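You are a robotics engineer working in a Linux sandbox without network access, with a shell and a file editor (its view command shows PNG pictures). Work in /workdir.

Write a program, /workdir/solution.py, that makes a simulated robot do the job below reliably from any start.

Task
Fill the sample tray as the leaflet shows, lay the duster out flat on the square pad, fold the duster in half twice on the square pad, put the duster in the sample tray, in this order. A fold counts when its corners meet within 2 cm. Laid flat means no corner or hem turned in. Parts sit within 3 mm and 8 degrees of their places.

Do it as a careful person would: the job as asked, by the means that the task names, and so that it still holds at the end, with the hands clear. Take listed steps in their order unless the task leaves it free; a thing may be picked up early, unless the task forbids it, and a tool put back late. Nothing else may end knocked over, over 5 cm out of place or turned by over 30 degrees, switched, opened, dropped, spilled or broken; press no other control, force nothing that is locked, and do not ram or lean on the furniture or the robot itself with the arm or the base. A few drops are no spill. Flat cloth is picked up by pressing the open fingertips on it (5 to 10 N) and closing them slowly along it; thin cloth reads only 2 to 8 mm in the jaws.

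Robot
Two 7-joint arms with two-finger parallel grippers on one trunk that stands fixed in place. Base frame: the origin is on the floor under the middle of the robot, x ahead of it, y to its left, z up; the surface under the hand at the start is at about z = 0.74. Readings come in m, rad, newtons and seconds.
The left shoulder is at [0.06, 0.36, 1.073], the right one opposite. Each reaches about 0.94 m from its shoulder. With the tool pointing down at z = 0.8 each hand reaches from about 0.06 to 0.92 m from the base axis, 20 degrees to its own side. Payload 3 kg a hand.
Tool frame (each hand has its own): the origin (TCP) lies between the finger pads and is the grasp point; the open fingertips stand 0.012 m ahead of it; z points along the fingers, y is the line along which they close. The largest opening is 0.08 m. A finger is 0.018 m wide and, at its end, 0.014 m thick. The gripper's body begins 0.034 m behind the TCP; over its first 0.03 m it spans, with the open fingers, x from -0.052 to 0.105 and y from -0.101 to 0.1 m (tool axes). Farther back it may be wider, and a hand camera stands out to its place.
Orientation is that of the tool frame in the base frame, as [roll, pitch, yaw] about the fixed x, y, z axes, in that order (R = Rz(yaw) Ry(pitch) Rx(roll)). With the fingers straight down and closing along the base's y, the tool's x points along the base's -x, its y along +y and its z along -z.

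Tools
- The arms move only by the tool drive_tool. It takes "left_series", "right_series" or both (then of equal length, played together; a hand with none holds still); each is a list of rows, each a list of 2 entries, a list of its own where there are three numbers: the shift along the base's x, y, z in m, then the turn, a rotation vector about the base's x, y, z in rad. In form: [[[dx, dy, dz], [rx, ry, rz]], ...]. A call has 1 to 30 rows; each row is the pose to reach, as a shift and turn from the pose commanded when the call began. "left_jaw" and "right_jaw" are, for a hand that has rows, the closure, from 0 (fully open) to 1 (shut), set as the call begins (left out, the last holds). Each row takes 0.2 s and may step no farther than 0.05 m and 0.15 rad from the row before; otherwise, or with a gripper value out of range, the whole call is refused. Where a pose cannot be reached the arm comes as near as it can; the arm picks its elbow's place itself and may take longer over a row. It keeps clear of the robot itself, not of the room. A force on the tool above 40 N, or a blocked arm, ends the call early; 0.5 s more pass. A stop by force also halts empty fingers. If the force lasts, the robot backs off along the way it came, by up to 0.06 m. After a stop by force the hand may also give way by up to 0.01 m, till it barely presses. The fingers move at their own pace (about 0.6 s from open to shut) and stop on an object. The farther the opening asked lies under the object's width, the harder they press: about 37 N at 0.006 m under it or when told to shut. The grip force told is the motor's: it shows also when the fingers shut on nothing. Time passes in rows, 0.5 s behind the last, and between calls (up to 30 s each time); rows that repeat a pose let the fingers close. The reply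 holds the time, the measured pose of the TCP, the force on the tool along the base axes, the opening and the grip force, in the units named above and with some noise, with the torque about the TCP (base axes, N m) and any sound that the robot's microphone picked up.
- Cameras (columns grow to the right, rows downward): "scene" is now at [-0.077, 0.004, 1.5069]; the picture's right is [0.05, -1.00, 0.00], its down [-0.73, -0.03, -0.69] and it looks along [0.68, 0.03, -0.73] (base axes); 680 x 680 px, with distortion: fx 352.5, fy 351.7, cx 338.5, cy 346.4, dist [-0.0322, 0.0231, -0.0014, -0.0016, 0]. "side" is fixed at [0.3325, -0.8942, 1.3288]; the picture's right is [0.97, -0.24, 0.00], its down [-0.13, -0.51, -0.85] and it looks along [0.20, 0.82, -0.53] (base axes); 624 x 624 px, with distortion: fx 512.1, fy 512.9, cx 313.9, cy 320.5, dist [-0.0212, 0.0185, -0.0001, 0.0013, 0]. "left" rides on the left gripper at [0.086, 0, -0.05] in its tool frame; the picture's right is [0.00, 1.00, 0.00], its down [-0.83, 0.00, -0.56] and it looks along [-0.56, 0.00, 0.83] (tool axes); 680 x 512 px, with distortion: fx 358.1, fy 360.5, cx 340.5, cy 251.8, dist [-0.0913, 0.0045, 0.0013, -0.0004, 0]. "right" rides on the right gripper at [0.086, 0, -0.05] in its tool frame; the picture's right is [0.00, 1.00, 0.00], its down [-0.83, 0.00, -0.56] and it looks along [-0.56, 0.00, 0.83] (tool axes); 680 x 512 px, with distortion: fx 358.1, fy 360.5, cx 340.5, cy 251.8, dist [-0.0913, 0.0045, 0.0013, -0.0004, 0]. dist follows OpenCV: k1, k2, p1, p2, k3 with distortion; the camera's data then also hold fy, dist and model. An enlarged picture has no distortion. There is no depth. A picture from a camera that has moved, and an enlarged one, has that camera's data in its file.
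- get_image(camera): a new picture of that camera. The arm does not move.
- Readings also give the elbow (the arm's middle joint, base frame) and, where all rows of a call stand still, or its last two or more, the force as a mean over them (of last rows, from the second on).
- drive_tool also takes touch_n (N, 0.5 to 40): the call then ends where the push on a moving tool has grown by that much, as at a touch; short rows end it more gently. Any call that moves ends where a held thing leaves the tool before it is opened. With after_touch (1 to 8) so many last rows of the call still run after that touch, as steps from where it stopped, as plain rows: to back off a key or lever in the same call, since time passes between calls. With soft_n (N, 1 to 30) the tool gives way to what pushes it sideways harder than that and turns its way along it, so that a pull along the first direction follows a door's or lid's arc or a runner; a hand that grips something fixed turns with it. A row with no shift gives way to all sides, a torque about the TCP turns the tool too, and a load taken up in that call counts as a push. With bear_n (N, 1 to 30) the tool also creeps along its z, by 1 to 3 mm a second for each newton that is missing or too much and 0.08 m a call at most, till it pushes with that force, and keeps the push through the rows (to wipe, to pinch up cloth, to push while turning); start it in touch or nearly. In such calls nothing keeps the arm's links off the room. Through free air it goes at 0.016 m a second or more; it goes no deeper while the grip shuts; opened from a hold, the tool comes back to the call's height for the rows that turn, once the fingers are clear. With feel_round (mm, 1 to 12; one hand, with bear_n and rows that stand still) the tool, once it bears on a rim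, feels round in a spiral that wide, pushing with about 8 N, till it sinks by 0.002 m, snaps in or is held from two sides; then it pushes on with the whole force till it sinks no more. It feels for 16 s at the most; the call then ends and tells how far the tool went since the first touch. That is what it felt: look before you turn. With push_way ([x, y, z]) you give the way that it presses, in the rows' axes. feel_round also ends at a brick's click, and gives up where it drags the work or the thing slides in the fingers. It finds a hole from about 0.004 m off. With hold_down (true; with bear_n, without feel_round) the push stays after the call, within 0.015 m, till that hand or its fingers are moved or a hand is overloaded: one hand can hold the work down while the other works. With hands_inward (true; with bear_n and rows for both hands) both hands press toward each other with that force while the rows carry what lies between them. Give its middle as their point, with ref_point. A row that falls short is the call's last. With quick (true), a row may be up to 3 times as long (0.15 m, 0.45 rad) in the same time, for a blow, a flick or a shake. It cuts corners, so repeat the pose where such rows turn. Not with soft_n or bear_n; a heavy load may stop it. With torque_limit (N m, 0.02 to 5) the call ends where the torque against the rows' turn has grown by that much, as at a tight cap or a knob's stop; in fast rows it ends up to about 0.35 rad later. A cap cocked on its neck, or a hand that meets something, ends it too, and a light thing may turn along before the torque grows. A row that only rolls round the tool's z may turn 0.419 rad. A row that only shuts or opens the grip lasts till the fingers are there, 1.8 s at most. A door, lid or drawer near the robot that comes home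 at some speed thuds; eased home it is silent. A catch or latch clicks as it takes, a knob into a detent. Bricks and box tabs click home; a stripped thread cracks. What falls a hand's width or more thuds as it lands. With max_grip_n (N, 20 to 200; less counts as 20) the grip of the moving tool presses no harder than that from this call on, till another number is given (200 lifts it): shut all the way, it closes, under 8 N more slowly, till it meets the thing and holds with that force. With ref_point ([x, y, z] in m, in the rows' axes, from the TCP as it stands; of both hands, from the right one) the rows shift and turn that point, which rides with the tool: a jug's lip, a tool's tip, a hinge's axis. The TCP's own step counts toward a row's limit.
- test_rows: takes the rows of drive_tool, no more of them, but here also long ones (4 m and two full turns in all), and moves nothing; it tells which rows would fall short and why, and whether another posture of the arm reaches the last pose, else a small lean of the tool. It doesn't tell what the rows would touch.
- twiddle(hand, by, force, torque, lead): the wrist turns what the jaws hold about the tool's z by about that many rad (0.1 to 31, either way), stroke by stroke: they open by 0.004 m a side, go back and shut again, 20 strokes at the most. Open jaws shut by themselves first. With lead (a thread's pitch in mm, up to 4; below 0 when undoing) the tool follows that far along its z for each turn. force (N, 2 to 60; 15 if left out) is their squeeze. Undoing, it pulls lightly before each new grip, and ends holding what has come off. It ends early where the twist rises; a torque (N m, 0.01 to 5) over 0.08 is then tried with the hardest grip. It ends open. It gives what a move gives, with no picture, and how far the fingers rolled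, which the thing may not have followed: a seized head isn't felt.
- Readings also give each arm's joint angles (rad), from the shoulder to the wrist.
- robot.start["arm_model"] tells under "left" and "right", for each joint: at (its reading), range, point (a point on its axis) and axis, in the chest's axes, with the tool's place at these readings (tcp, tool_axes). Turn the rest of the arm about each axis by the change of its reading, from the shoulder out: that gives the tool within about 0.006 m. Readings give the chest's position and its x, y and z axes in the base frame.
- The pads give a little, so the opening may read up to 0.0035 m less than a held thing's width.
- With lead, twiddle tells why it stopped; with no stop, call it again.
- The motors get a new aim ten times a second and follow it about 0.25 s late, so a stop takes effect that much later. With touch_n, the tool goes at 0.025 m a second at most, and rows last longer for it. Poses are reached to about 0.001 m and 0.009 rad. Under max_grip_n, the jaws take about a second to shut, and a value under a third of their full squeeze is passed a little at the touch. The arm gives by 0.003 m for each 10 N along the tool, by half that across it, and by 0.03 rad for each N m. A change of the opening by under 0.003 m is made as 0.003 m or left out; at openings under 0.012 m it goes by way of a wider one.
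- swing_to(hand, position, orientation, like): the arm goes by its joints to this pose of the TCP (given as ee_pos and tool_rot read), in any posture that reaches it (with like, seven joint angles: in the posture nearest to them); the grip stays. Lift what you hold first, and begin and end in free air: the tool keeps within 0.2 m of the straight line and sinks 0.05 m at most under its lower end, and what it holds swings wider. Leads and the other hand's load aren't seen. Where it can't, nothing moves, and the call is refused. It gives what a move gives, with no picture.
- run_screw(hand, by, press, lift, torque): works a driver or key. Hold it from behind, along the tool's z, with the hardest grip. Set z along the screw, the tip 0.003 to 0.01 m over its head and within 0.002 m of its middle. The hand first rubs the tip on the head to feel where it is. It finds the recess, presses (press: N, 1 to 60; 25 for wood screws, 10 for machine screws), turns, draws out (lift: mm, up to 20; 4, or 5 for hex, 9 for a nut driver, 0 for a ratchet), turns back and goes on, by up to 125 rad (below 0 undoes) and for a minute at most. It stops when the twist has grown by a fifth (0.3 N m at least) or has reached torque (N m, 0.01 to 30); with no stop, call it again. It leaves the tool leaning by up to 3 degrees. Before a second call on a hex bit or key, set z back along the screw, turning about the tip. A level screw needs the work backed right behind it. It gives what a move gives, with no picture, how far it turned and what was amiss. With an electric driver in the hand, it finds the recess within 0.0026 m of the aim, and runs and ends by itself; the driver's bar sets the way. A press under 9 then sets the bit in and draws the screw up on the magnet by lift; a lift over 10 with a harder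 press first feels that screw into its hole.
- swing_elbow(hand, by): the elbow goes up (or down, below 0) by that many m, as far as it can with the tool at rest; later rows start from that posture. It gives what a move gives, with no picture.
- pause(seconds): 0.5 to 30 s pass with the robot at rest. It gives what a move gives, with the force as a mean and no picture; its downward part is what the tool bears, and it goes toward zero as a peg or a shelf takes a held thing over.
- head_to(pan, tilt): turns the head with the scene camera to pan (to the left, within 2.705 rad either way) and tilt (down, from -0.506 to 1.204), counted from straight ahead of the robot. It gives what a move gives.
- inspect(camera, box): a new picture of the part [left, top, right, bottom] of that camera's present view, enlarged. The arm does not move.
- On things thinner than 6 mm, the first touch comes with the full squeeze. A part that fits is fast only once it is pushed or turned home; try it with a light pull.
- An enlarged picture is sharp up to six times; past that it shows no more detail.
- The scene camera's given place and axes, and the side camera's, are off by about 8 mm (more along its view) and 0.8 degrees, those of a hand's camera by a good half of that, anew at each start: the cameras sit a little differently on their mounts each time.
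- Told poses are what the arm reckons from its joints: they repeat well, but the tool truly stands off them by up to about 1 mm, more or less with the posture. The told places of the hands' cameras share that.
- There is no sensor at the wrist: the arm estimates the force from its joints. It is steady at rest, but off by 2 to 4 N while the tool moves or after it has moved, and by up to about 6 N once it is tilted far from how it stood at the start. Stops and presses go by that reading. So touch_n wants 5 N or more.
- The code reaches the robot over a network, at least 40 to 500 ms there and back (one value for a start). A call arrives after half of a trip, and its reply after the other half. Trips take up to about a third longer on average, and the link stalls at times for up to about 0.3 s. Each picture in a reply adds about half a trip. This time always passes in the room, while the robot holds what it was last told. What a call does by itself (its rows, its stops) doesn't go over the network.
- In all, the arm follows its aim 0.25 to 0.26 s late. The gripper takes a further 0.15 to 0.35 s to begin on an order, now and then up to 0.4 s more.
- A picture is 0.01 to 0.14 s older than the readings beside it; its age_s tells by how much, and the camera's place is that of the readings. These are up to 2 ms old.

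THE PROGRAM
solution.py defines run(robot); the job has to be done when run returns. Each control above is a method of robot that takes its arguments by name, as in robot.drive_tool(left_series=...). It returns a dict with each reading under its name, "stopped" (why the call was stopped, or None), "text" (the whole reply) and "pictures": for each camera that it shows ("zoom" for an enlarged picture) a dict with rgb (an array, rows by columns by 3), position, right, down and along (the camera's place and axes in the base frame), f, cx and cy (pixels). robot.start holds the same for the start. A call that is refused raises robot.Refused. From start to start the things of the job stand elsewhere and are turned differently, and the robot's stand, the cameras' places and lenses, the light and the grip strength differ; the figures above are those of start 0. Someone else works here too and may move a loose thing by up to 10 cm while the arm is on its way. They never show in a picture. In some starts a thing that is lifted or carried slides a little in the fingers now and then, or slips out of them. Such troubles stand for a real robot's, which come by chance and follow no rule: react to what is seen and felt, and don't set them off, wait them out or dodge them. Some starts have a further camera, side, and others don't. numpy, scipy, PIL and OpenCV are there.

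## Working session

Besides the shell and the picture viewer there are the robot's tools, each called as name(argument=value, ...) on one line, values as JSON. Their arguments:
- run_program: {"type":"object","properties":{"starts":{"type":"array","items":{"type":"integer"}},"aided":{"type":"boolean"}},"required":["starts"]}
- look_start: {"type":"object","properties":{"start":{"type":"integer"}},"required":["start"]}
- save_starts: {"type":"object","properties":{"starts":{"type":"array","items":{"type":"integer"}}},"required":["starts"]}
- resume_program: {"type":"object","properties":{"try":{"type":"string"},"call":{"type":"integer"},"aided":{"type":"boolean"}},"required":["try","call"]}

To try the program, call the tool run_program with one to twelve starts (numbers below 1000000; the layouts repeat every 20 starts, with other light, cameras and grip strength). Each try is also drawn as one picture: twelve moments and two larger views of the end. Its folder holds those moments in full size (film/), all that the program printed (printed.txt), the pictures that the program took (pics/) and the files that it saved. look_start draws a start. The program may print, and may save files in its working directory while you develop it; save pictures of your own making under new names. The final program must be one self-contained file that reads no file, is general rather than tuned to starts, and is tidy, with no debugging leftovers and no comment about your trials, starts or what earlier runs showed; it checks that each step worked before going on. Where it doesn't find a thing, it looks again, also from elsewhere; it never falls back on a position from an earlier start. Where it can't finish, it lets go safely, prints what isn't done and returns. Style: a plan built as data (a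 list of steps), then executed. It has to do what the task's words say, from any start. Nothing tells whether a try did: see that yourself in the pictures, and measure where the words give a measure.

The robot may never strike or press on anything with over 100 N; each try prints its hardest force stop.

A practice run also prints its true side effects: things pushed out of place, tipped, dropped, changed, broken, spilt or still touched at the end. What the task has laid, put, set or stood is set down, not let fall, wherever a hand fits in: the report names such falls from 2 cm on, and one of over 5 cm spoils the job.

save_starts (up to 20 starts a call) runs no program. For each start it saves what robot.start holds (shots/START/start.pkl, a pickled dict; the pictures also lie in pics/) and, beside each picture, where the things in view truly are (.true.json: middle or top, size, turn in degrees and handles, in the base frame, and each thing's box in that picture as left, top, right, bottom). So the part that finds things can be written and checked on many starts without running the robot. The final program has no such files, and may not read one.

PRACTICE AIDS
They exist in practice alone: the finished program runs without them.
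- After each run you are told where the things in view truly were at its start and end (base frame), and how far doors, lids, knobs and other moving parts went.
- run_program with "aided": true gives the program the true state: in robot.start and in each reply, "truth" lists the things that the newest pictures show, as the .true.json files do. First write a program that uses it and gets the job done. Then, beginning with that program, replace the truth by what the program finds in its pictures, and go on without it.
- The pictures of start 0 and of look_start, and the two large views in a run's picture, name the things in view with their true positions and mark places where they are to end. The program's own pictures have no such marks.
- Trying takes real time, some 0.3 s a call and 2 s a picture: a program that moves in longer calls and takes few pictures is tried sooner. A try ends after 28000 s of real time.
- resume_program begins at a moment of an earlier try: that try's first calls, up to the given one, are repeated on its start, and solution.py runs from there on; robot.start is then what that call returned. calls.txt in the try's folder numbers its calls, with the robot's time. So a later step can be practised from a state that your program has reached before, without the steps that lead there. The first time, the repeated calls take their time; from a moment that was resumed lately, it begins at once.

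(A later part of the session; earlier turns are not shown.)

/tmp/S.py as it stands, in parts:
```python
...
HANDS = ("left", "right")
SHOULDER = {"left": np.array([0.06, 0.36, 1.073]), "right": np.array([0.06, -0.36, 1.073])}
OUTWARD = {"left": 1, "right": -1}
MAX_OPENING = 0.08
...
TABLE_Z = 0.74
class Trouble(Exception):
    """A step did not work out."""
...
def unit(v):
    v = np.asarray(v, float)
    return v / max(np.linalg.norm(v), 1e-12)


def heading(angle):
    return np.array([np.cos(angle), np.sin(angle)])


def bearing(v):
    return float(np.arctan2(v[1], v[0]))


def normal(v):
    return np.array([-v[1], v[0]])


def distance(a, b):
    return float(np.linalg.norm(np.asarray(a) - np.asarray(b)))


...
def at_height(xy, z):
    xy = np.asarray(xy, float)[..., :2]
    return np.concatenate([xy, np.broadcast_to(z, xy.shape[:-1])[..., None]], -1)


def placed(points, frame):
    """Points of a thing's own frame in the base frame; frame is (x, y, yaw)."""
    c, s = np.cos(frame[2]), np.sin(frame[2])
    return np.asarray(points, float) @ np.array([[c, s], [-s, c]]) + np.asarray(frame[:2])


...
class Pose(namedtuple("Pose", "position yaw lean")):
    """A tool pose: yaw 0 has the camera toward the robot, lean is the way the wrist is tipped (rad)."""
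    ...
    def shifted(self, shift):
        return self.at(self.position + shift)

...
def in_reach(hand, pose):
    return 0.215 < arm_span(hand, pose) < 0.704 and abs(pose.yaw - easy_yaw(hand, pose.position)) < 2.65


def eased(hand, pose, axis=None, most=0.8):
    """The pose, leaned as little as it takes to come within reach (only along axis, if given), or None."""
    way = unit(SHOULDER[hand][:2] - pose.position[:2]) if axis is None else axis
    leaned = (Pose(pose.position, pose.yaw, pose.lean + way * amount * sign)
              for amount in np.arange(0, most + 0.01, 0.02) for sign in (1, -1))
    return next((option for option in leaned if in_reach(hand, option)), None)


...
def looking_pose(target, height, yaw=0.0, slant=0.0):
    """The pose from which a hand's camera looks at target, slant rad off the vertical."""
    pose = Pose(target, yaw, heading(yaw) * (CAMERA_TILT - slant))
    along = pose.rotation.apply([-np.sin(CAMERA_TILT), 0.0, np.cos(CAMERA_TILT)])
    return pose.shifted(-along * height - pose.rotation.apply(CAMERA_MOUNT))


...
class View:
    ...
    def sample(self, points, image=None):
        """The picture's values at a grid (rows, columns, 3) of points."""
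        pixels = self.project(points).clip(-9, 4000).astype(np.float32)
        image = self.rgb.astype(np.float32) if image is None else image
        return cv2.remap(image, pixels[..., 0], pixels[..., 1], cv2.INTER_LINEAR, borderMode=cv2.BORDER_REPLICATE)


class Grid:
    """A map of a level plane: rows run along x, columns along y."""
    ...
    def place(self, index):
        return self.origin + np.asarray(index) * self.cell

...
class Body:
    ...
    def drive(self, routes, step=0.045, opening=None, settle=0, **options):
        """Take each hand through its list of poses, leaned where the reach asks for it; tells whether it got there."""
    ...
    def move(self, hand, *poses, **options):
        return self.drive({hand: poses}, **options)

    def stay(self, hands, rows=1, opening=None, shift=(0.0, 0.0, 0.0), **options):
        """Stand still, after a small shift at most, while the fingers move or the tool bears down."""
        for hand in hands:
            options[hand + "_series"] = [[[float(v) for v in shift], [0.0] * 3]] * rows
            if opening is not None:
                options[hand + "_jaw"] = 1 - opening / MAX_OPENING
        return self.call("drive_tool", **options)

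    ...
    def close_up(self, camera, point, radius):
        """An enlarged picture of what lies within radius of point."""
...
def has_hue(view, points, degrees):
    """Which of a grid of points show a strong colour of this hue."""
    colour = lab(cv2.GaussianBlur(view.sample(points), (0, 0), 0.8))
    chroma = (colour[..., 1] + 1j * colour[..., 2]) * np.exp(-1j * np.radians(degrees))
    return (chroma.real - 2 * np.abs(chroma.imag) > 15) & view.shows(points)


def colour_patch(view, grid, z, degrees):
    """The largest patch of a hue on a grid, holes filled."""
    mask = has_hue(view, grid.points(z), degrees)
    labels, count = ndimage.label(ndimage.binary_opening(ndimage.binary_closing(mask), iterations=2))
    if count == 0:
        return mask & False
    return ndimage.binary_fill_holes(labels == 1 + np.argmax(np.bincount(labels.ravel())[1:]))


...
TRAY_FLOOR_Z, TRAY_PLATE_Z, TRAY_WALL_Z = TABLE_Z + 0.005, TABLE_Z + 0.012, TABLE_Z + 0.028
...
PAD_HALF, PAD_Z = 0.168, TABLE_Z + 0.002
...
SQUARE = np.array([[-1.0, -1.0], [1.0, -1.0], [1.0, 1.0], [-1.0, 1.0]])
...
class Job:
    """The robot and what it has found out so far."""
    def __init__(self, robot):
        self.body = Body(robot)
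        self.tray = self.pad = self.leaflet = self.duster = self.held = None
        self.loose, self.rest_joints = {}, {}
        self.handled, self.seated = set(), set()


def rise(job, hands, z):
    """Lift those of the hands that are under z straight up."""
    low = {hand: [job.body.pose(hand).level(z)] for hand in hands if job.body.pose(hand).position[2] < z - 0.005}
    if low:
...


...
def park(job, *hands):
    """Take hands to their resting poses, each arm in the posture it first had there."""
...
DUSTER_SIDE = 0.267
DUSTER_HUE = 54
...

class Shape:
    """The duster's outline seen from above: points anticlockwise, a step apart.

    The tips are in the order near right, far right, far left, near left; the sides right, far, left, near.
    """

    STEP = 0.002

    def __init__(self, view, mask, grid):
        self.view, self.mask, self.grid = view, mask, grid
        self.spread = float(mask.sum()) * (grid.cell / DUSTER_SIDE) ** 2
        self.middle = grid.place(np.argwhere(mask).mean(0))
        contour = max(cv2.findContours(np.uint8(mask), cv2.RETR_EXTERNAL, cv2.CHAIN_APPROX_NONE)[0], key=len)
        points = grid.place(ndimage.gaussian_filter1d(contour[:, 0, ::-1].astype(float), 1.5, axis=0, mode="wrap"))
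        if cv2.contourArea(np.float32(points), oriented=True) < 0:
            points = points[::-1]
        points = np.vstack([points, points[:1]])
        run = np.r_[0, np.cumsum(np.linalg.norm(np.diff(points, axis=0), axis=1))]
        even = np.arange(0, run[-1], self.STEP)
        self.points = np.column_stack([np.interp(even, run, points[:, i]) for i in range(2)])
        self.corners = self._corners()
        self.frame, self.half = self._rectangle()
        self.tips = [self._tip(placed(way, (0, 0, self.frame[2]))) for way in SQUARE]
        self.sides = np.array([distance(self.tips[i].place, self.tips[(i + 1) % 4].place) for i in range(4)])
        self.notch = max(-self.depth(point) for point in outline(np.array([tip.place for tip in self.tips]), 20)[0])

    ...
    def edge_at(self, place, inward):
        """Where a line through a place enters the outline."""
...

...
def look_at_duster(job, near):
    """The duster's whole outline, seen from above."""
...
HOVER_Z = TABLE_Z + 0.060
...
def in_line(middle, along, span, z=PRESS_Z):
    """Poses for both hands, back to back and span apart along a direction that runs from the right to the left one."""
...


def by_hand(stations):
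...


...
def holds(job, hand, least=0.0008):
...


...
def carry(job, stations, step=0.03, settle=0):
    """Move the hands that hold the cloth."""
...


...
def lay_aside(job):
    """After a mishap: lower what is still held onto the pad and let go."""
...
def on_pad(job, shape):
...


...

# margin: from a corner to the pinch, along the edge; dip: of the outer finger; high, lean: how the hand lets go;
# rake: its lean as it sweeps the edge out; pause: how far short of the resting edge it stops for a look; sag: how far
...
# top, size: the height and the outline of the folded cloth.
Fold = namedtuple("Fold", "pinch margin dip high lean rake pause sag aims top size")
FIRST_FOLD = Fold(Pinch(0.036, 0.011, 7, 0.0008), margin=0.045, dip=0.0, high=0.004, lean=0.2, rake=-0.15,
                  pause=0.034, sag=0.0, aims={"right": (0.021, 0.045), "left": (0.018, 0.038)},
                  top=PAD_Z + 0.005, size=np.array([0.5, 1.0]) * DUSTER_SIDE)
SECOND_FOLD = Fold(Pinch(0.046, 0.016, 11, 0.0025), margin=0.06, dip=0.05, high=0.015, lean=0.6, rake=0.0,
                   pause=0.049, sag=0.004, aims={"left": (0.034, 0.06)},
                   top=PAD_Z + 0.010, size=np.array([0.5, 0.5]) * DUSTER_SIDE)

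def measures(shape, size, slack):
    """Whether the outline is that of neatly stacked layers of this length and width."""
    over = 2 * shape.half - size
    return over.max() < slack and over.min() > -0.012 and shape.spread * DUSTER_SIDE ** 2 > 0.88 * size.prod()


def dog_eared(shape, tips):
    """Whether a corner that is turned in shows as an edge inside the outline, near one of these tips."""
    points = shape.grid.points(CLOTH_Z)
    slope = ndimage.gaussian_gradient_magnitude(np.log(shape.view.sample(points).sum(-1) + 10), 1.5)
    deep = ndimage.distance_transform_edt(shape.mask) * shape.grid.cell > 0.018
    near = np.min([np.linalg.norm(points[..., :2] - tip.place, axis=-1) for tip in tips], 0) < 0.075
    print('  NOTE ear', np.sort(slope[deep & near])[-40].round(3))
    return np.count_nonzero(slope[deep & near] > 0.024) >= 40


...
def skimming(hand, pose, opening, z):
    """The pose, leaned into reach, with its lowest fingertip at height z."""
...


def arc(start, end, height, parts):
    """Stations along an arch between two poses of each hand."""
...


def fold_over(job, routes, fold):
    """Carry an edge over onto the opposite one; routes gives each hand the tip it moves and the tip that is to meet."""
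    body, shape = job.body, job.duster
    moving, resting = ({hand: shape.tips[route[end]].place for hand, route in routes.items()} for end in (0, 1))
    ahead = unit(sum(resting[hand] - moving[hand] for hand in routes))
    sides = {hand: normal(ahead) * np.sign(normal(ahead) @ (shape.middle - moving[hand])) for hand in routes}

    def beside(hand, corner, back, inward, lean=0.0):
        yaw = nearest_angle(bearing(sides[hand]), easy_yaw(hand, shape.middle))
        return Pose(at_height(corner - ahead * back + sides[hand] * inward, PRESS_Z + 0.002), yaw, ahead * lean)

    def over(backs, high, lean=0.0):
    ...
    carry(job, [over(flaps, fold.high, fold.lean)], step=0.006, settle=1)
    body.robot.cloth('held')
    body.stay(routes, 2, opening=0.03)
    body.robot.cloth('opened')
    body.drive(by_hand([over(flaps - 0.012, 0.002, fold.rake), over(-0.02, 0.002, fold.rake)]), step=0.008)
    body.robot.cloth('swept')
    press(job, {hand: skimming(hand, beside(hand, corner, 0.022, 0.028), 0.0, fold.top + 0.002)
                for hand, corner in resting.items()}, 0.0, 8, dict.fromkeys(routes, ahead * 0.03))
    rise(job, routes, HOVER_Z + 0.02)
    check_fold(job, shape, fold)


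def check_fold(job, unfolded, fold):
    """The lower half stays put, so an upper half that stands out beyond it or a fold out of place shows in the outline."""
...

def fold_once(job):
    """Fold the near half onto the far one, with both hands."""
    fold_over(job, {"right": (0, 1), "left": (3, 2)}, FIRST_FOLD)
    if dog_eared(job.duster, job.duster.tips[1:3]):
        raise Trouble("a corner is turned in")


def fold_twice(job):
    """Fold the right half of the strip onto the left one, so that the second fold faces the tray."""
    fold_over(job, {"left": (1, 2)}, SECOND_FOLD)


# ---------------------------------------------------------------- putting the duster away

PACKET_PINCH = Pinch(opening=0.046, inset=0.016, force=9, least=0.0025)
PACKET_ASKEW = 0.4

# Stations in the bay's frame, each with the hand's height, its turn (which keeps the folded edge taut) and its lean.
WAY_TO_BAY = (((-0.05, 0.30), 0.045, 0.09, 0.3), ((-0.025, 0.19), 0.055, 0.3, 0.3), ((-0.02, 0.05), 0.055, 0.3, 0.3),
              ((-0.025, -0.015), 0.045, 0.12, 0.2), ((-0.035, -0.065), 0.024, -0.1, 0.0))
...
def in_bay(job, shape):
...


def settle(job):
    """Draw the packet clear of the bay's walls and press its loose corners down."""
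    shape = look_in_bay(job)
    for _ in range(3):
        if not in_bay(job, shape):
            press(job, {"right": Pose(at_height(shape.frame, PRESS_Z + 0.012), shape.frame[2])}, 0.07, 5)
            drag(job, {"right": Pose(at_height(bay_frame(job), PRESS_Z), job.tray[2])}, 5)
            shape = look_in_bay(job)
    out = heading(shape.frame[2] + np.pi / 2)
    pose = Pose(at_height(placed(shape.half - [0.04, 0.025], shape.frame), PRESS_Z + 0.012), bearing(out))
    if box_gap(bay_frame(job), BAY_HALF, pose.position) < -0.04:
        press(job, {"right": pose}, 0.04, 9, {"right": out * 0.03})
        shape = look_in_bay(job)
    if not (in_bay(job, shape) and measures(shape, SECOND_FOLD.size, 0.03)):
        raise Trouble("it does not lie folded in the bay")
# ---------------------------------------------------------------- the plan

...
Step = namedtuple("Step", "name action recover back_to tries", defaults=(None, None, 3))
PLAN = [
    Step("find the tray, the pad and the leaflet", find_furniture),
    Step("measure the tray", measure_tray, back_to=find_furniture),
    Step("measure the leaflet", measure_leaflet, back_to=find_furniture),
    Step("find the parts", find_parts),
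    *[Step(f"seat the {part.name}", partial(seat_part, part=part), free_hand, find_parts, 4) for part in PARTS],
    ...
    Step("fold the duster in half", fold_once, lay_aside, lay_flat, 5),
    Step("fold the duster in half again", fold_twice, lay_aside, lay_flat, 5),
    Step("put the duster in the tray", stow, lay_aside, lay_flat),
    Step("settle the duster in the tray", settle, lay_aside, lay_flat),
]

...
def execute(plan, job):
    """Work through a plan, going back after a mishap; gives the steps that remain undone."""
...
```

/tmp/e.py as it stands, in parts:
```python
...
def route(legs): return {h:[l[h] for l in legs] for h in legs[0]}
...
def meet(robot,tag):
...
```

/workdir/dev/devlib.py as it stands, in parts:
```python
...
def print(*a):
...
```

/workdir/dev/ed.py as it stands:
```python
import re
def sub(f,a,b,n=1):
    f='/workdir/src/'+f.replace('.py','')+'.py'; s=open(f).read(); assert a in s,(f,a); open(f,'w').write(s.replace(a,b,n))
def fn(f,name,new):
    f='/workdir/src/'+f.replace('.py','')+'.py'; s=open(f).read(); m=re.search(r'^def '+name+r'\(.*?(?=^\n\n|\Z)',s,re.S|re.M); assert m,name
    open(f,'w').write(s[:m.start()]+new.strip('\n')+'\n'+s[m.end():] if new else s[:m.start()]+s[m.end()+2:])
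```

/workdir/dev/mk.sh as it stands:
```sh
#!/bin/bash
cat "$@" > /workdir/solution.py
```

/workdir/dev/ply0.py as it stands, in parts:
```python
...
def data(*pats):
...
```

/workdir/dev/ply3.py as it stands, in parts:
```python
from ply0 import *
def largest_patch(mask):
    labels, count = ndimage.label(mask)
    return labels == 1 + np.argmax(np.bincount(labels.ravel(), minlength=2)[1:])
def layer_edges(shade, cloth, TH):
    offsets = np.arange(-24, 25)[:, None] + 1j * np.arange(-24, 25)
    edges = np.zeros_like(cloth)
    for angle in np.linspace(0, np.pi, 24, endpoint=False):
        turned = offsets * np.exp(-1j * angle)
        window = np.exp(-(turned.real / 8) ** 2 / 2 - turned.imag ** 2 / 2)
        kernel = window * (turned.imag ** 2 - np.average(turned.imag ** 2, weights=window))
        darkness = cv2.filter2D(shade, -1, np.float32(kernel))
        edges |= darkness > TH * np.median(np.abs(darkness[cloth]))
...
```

```bash
cd /workdir; cp -r src dev/src_1035; cd dev; cat > /tmp/edit1.py <<'E'
from ed import *
fn('b_see','colour_patch','''
def largest_patch(mask):
    labels, _ = ndimage.label(mask)
    return labels == 1 + np.argmax(np.bincount(labels.ravel(), minlength=2)[1:])


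def colour_patch(view, grid, z, degrees):
    """The largest patch of a hue on a grid, holes filled."""
    mask = ndimage.binary_closing(has_hue(view, grid.points(z), degrees))
    return ndimage.binary_fill_holes(largest_patch(ndimage.binary_opening(mask, iterations=2)))
''')
s=open('/workdir/src/f_shape.py').read().rstrip('\n')+'''


def layer_edges(shade, cloth):
    """Where thin dark lines stand out from the weave, as the edges of stacked layers do."""
    offsets = np.arange(-24, 25)[:, None] + 1j * np.arange(-24, 25)
    edges = np.zeros_like(cloth)
    for angle in np.linspace(0, np.pi, 24, endpoint=False):
        turned = offsets * np.exp(-1j * angle)
        window = np.exp(-(turned.real / 8) ** 2 / 2 - turned.imag ** 2 / 2)
        kernel = window * (turned.imag ** 2 - np.average(turned.imag ** 2, weights=window))
        darkness = cv2.filter2D(shade, -1, np.float32(kernel))
        edges |= darkness > 7.4 * np.median(np.abs(darkness[cloth]))
    return edges


def stacked_corners(view, tip, out, z):
    """The corners that show round a tip of the folded duster, the top layer's first; out is the way the tip points."""
    grid, radius = Grid(tip - out * 0.028, 0.045, 0.00025), 0.008
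    cloth = colour_patch(view, grid, z, DUSTER_HUE)
    if cloth.mean() < 0.2:
        raise Trouble("the corners are not in sight")
    unbroken = cloth & ~layer_edges(np.log(view.sample(grid.points(z)).sum(-1) + 10), cloth)
    top = grid.place(np.argwhere(largest_patch(ndimage.distance_transform_edt(unbroken) * grid.cell > radius)))
    if not len(top):
        raise Trouble("the corners are crumpled")
    rim = grid.place(rim_of(cloth))
    ahead, behind = ((np.roll(rim, k, 0) - rim) @ [1, 1j] for k in (-10, 10))
    turn = np.angle(-ahead * behind.conj())
    sharp = (turn > 0.75) & (turn == ndimage.maximum_filter1d(turn, 9, mode="wrap"))
    return np.array([top[np.argmax(top @ out)] + out * radius * np.sqrt(2),
                     *rim[sharp & (np.linalg.norm(rim - tip, axis=1) < 0.04)],
                     *(rim[np.argmax(rim @ heading(bearing(out) + aside))] for aside in (-0.42, 0.0, 0.42))])


def look_at_corners(job, index, z):
    """Look closely, straight down, at one of the outline's tips."""
    tip, out = job.duster.tips[index].place, unit(placed(SQUARE[index], (0, 0, job.duster.frame[2])))
    poses = {hand: looking_pose(at_height(tip + out * 0.025, z), 0.3,
                                bearing(tip - SHOULDER[hand][:2]) - OUTWARD[hand] * 2.2) for hand in HANDS}
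    hand, other = HANDS if in_reach("left", poses["left"]) else HANDS[::-1]
    park(job, other)
    if not job.body.move(hand, poses[hand], opening=MAX_OPENING):
        raise Trouble(f"the {hand} camera cannot get over the corners")
    view = job.body.close_up(hand, at_height(tip - out * 0.02, z), 0.06)
    print('  ZOOM', job.body.robot.n, hand, tip, out)
    return stacked_corners(view, tip, out, z)
'''
open('/workdir/src/f_shape.py','w').write(s)
sub('f_shape','''        contour = max(cv2.findContours(np.uint8(mask), cv2.RETR_EXTERNAL, cv2.CHAIN_APPROX_NONE)[0], key=len)
        points = grid.place(ndimage.gaussian_filter1d(contour[:, 0, ::-1].astype(float), 1.5, axis=0, mode="wrap"))
        if cv2.contourArea(np.float32(points), oriented=True) < 0:
            points = points[::-1]
''','''        points = grid.place(ndimage.gaussian_filter1d(rim_of(mask), 1.5, axis=0, mode="wrap"))
''')
sub('f_shape','''class Shape:''','''def rim_of(mask):
    """The cells round a patch, anticlockwise."""
    contour = max(cv2.findContours(np.uint8(mask), cv2.RETR_EXTERNAL, cv2.CHAIN_APPROX_NONE)[0], key=len)
    cells = contour[:, 0, ::-1].astype(float)
    return cells if cv2.contourArea(np.float32(cells), oriented=True) > 0 else cells[::-1]


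class Shape:''')
sub('d_survey','''        self.handled, self.seated = set(), set()
''','''        self.handled, self.seated = set(), set()
        self.stacks, self.covered, self.refolds = [], [], 0
''')
fn('h_fold','dog_eared','')
fn('h_fold','check_fold','')
sub('h_fold','''routes gives each hand the tip it moves and the tip that is to meet."""
    body, shape = job.body, job.duster
    moving, resting = ({hand: shape.tips[route[end]].place for hand, route in routes.items()} for end in (0, 1))''','''routes gives each hand its corner and the one it is to meet."""
    body, shape = job.body, job.duster
    moving, resting = ({hand: route[end] for hand, route in routes.items()} for end in (0, 1))''')
sub('h_fold','''    rise(job, routes, HOVER_Z + 0.02)
    check_fold(job, shape, fold)
''','''    rise(job, routes, HOVER_Z + 0.02)
''')
sub('h_fold','(0.034, 0.06)','(0.034, 0.057)')
fn('h_fold','fold_once','''
def check_outline(job, fold):
    job.stacks = []
    shape = look_at_duster(job, job.pad[:2])
    if not (measures(shape, fold.size) and on_pad(job, shape)):
        raise Trouble("it does not lie folded on the pad")


def check_gap(job, stacks, margin):
    """The corners of each stack have to meet, with a margin that is given up as the duster is folded anew."""
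    gap = max(distance(a, b) for corners in stacks for a in corners for b in corners)
    print('  NOTE gap', [round(1000 * max(distance(a, b) for a in corners for b in corners)) for corners in stacks], job.refolds)
    job.body.robot.cloth()
    if gap > FOLD_TOLERANCE - max(0.0, margin - 0.001 * job.refolds):
        job.refolds += 1
        raise Trouble(f"the corners are {1000 * gap:.0f} mm apart")


def fold_once(job):
    """Fold the near half onto the far one, with both hands."""
    tips = [tip.place for tip in job.duster.tips]
    job.covered = tips[1:3]
    fold_over(job, {"right": (tips[0], tips[1]), "left": (tips[3], tips[2])}, FIRST_FOLD)


def check_first_fold(job):
    """Where the upper half juts out, it may hide the lower corner, which then counts as it lay before."""
    check_outline(job, FIRST_FOLD)
    seen = [look_at_corners(job, index, FIRST_FOLD.top) for index in (1, 2)]
    job.stacks = [np.vstack([corners, below]) if corners[:, 0].max() < corners[0, 0] + 0.003 else corners
                  for corners, below in zip(seen, job.covered)]
    check_gap(job, job.stacks, 0.004)


def pinch_top_layer(job, poses):
    """Pinch with the fingertips too high to catch the lower layer; the opening tells how many layers they took."""
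    body, opening, heights = job.body, 0.036, dict.fromkeys(poses, 0.006)
    for _ in range(4):
        stations = [{hand: skimming(hand, eased(hand, pose, heading(pose.yaw), 0.4) or pose, opening,
                                    TABLE_Z + heights[hand] + above) for hand, pose in poses.items()}
                    for above in (0.04, 0.012, 0.0)]
        body.drive(by_hand(stations[:1]), opening=opening)
        body.drive(by_hand(stations[1:]), step=0.012, settle=1)
        body.stay(poses, 3, opening=0.0)
        body.drive({hand: [body.pose(hand).shifted([-0.008, 0.0, 0.016])] for hand in poses}, step=0.008)
        print('  NOTE skim', {hand: (heights[hand], body.opening(hand)) for hand in poses}); body.robot.cloth('skim')
        poses = {hand: pose.shifted(at_height(heading(pose.yaw) * 0.008, 0.0)) for hand, pose in poses.items()
                 if not holds(job, hand) or body.opening(hand) > 0.0028}
        if not poses:
            return
        for hand in poses:
            heights[hand] += 0.001 if holds(job, hand) else -0.001
        body.stay(poses, 2, opening=opening)
    raise Trouble("the upper half cannot be pinched alone")


def unfold(job):
    """Take the upper half back by its edge, if its corners have been seen."""
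    if not job.stacks:
        return
    right, left = (corners[0] for corners in job.stacks)
    along, span, ahead = unit(left - right), distance(left, right) - 0.076, heading(job.duster.frame[2])
    far = job.duster.edge_at(job.duster.middle, -ahead) @ ahead - (left + right) @ ahead / 2

    def over(back, high, lean):
        poses = in_line((left + right) / 2 + ahead * (far - back), normal(ahead), span)
        return {hand: skimming(hand, Pose(pose.position, pose.yaw, -ahead * lean), 0.03, PAD_Z + high)
                for hand, pose in poses.items()}

    park(job, *HANDS)
    try:
        pinch_top_layer(job, in_line((left + right) / 2 - ahead * 0.008, along, span))
        start = {hand: job.body.pose(hand) for hand in HANDS}
        carry(job, arc(start, over(DUSTER_SIDE - 0.025, 0.012, 0.2), 0.075, np.arange(1, 11) / 10))
        carry(job, [over(DUSTER_SIDE - 0.008, 0.007, 0.2)], step=0.008, settle=1)
        job.body.robot.cloth('back')
        job.body.stay(HANDS, 2, opening=0.03)
        job.body.drive(by_hand([over(DUSTER_SIDE + gone, 0.004, -0.15) for gone in (0.004, 0.035)]), step=0.008)
    finally:
        lay_aside(job)
''')
fn('h_fold','fold_twice','''
def fold_twice(job):
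    """Fold the right half of the strip onto the left one, so that the second fold faces the tray."""
    fold_over(job, {"left": [(corners.min(0) + corners.max(0)) / 2 for corners in job.stacks]}, SECOND_FOLD)


def check_second_fold(job):
    """The lower two corners count as they lay before, since the upper ones may hide them."""
    below = job.stacks[1:]
    check_outline(job, SECOND_FOLD)
    check_gap(job, [np.vstack([look_at_corners(job, 2, SECOND_FOLD.top), *below])], 0.001)
''')
fn('h_fold','measures','''
def measures(shape, size):
    """Whether the outline is that of stacked layers of about this length and width."""
    over = 2 * shape.half - size
    return over.max() < 0.03 and over.min() > -0.015 and shape.spread * DUSTER_SIDE ** 2 > 0.85 * size.prod()
''')
sub('h_fold','''    if not (in_bay(job, shape) and measures(shape, SECOND_FOLD.size, 0.03)):
        raise Trouble("it does not lie folded in the bay")
''','''    if not (in_bay(job, shape) and measures(shape, SECOND_FOLD.size)):
        raise Trouble("it does not lie folded in the bay")
    check_gap(job, [look_at_corners(job, 2, TRAY_FLOOR_Z + 0.012)], 0.003)
''')
sub('h_fold','''Fold = namedtuple(''','''Fold = namedtuple(''')
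sub('h_fold','''# margin: from a corner''','''FOLD_TOLERANCE = 0.02

# margin: from a corner''')
sub('i_plan','''    Step("fold the duster in half again", fold_twice, lay_aside, lay_flat, 5),
    Step("put the duster in the tray", stow, lay_aside, lay_flat),
    Step("settle the duster in the tray", settle, lay_aside, lay_flat),
''','''    Step("check the first fold", check_first_fold, unfold, lay_flat, 8),
    Step("fold the duster in half again", fold_twice, lay_aside, check_first_fold, 5),
    Step("check the second fold", check_second_fold, None, lay_flat, 5),
    Step("put the duster in the tray", stow, lay_aside, check_second_fold, 5),
    Step("settle the duster in the tray", settle, lay_aside, lay_flat, 4),
''')
E
cp /tmp/edit1.py edit1.py; python edit1.py; grep -n "SQUARE =\|TRAY_FLOOR_Z =\|PAD_Z =" ../src/*.py
cat > e21.py <<'E'
strict_gap=check_gap
def check_gap(job,stacks,margin):
    if len(stacks)==2 and not hasattr(job,'once'):
        job.once=1
        try: strict_gap(job,stacks,margin)
        finally: job.refolds=0
        raise Trouble('forced')
    try: strict_gap(job,stacks,margin)
    except Trouble:
        if len(stacks)==2: raise
        print('  NOTE strict says no')
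old_pad=measure_pad
def pad2(job): old_pad(job); print('frames',job.tray,job.pad,job.leaflet,job.body.camera_error)
@dev
def run(robot):
    global CAP; CAP=2300
    job=Job(robot)
    plan=[s._replace(action=pad2) if s.action is old_pad else s for s in PLAN if 'seat' not in s.name and 'parts' not in s.name and 'filled' not in s.name]
    undone=execute(plan,job); print('NOTE undone',[s.name for s in undone]); park(job,*HANDS)
E
cd ..; cat src/*.py > /tmp/S.py; cd dev; cat > ply5.py <<'E'
from ply0 import *
r=[]
for o in data('069*'):
    out=unit(placed(o['way'],(0,0,o['yaw']))); c=stacked_corners(o['view'],o['mid']+out*0.015,out,0.75)
    sp=lambda c:1000*max(distance(a[:2],b[:2]) for a in c for b in c)
    r.append((o['name'],round(sp(c)),round(sp(o['c']))))
print(r)
E
python ply5.py
```

```text
../src/c_things.py:22:PAD_HALF, PAD_Z = 0.168, TABLE_Z + 0.002
../src/c_things.py:24:SQUARE = np.array([[-1.0, -1.0], [1.0, -1.0], [1.0, 1.0], [-1.0, 1.0]])
[('140:116', 17, 17), ('140:118', 33, 33), ('140:150', 27, 28), ('140:180', 34, 36), ('142:283', 1, 9), ('142:285', 23, 23), ('142:318', 17, 19), ('142:349', 14, 14), ('143:316', 9, 9), ('143:318', 11, 11), ('143:351', 7, 11), ('143:381', 8, 9), ('144:296', 11, 11), ('144:298', 21, 15), ('144:331', 31, 31), ('144:361', 28, 26), ('146:180', 5, 6), ('146:182', 3, 4), ('146:216', 12, 16), ('146:246', 14, 13), ('149:117', 16, 16), ('149:119', 3, 3), ('149:151', 11, 15), ('149:417', 13, 13), ('149:419', 3, 9), ('149:451', 17, 20), ('149:481', 18, 22), ('151:242', 2, 7), ('151:244', 28, 27), ('151:276', 18, 18), ('151:306', 22, 23), ('153:125', 9, 7), ('153:127', 12, 13), ('153:159', 6, 18), ('153:189', 6, 11), ('155:194', 8, 5), ('155:196', 10, 10), ('155:230', 13, 13), ('155:260', 12, 15), ('157:267', 4, 6), ('157:269', 9, 9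), ('157:301', 7, 9), ('157:332', 12, 13), ('158:242', 13, 12), ('158:244', 10, 10), ('158:276', 15, 15), ('158:306', 15, 15)]
```

```bash
cd /workdir/dev; cat > edit2.py <<'E'
from ed import *
sub('h_fold','''    along, span, ahead = unit(left - right), distance(left, right) - 0.076, heading(job.duster.frame[2])
    far = job.duster.edge_at(job.duster.middle, -ahead) @ ahead - (left + right) @ ahead / 2

    def over(back, high, lean):
        poses = in_line((left + right) / 2 + ahead * (far - back), normal(ahead), span)
''','''    middle, span, ahead = (left + right) / 2, distance(left, right) - 0.076, heading(job.duster.frame[2])
    mirrored = 2 * job.duster.edge_at(middle, ahead) - middle

    def over(short, high, lean):
        poses = in_line(mirrored + ahead * short, normal(ahead), span)
''')
sub('h_fold','in_line((left + right) / 2 - ahead * 0.008, along, span)','in_line(middle - ahead * 0.008, unit(left - right), span)')
sub('h_fold','over(DUSTER_SIDE - 0.025, 0.012, 0.2)','over(0.025, 0.012, 0.2)')
sub('h_fold','over(DUSTER_SIDE - 0.008, 0.007, 0.2)','over(0.006, 0.007, 0.2)')
sub('h_fold','over(DUSTER_SIDE + gone, 0.004, -0.15) for gone in (0.004, 0.035)','over(short, 0.003, -0.15) for short in (-0.006, -0.035)')
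E
python edit2.py; cd ..; dev/mk.sh src/*.py dev/devlib.py dev/e21.py; python -c "import ast;ast.parse(open('solution.py').read())"; sed -n '/^def unfold/,/^def fold_twice/p' src/h_fold.py
```

```text
def unfold(job):
    """Take the upper half back by its edge, if its corners have been seen."""
    if not job.stacks:
        return
    right, left = (corners[0] for corners in job.stacks)
    middle, span, ahead = (left + right) / 2, distance(left, right) - 0.076, heading(job.duster.frame[2])
    mirrored = 2 * job.duster.edge_at(middle, ahead) - middle

    def over(short, high, lean):
        poses = in_line(mirrored + ahead * short, normal(ahead), span)
        return {hand: skimming(hand, Pose(pose.position, pose.yaw, -ahead * lean), 0.03, PAD_Z + high)
                for hand, pose in poses.items()}

    park(job, *HANDS)
    try:
        pinch_top_layer(job, in_line(middle - ahead * 0.008, unit(left - right), span))
        start = {hand: job.body.pose(hand) for hand in HANDS}
        carry(job, arc(start, over(0.025, 0.012, 0.2), 0.075, np.arange(1, 11) / 10))
        carry(job, [over(0.006, 0.007, 0.2)], step=0.008, settle=1)
        job.body.robot.cloth('back')
        job.body.stay(HANDS, 2, opening=0.03)
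        job.body.drive(by_hand([over(short, 0.003, -0.15) for short in (-0.006, -0.035)]), step=0.008)
    finally:
        lay_aside(job)


def fold_twice(job):
```

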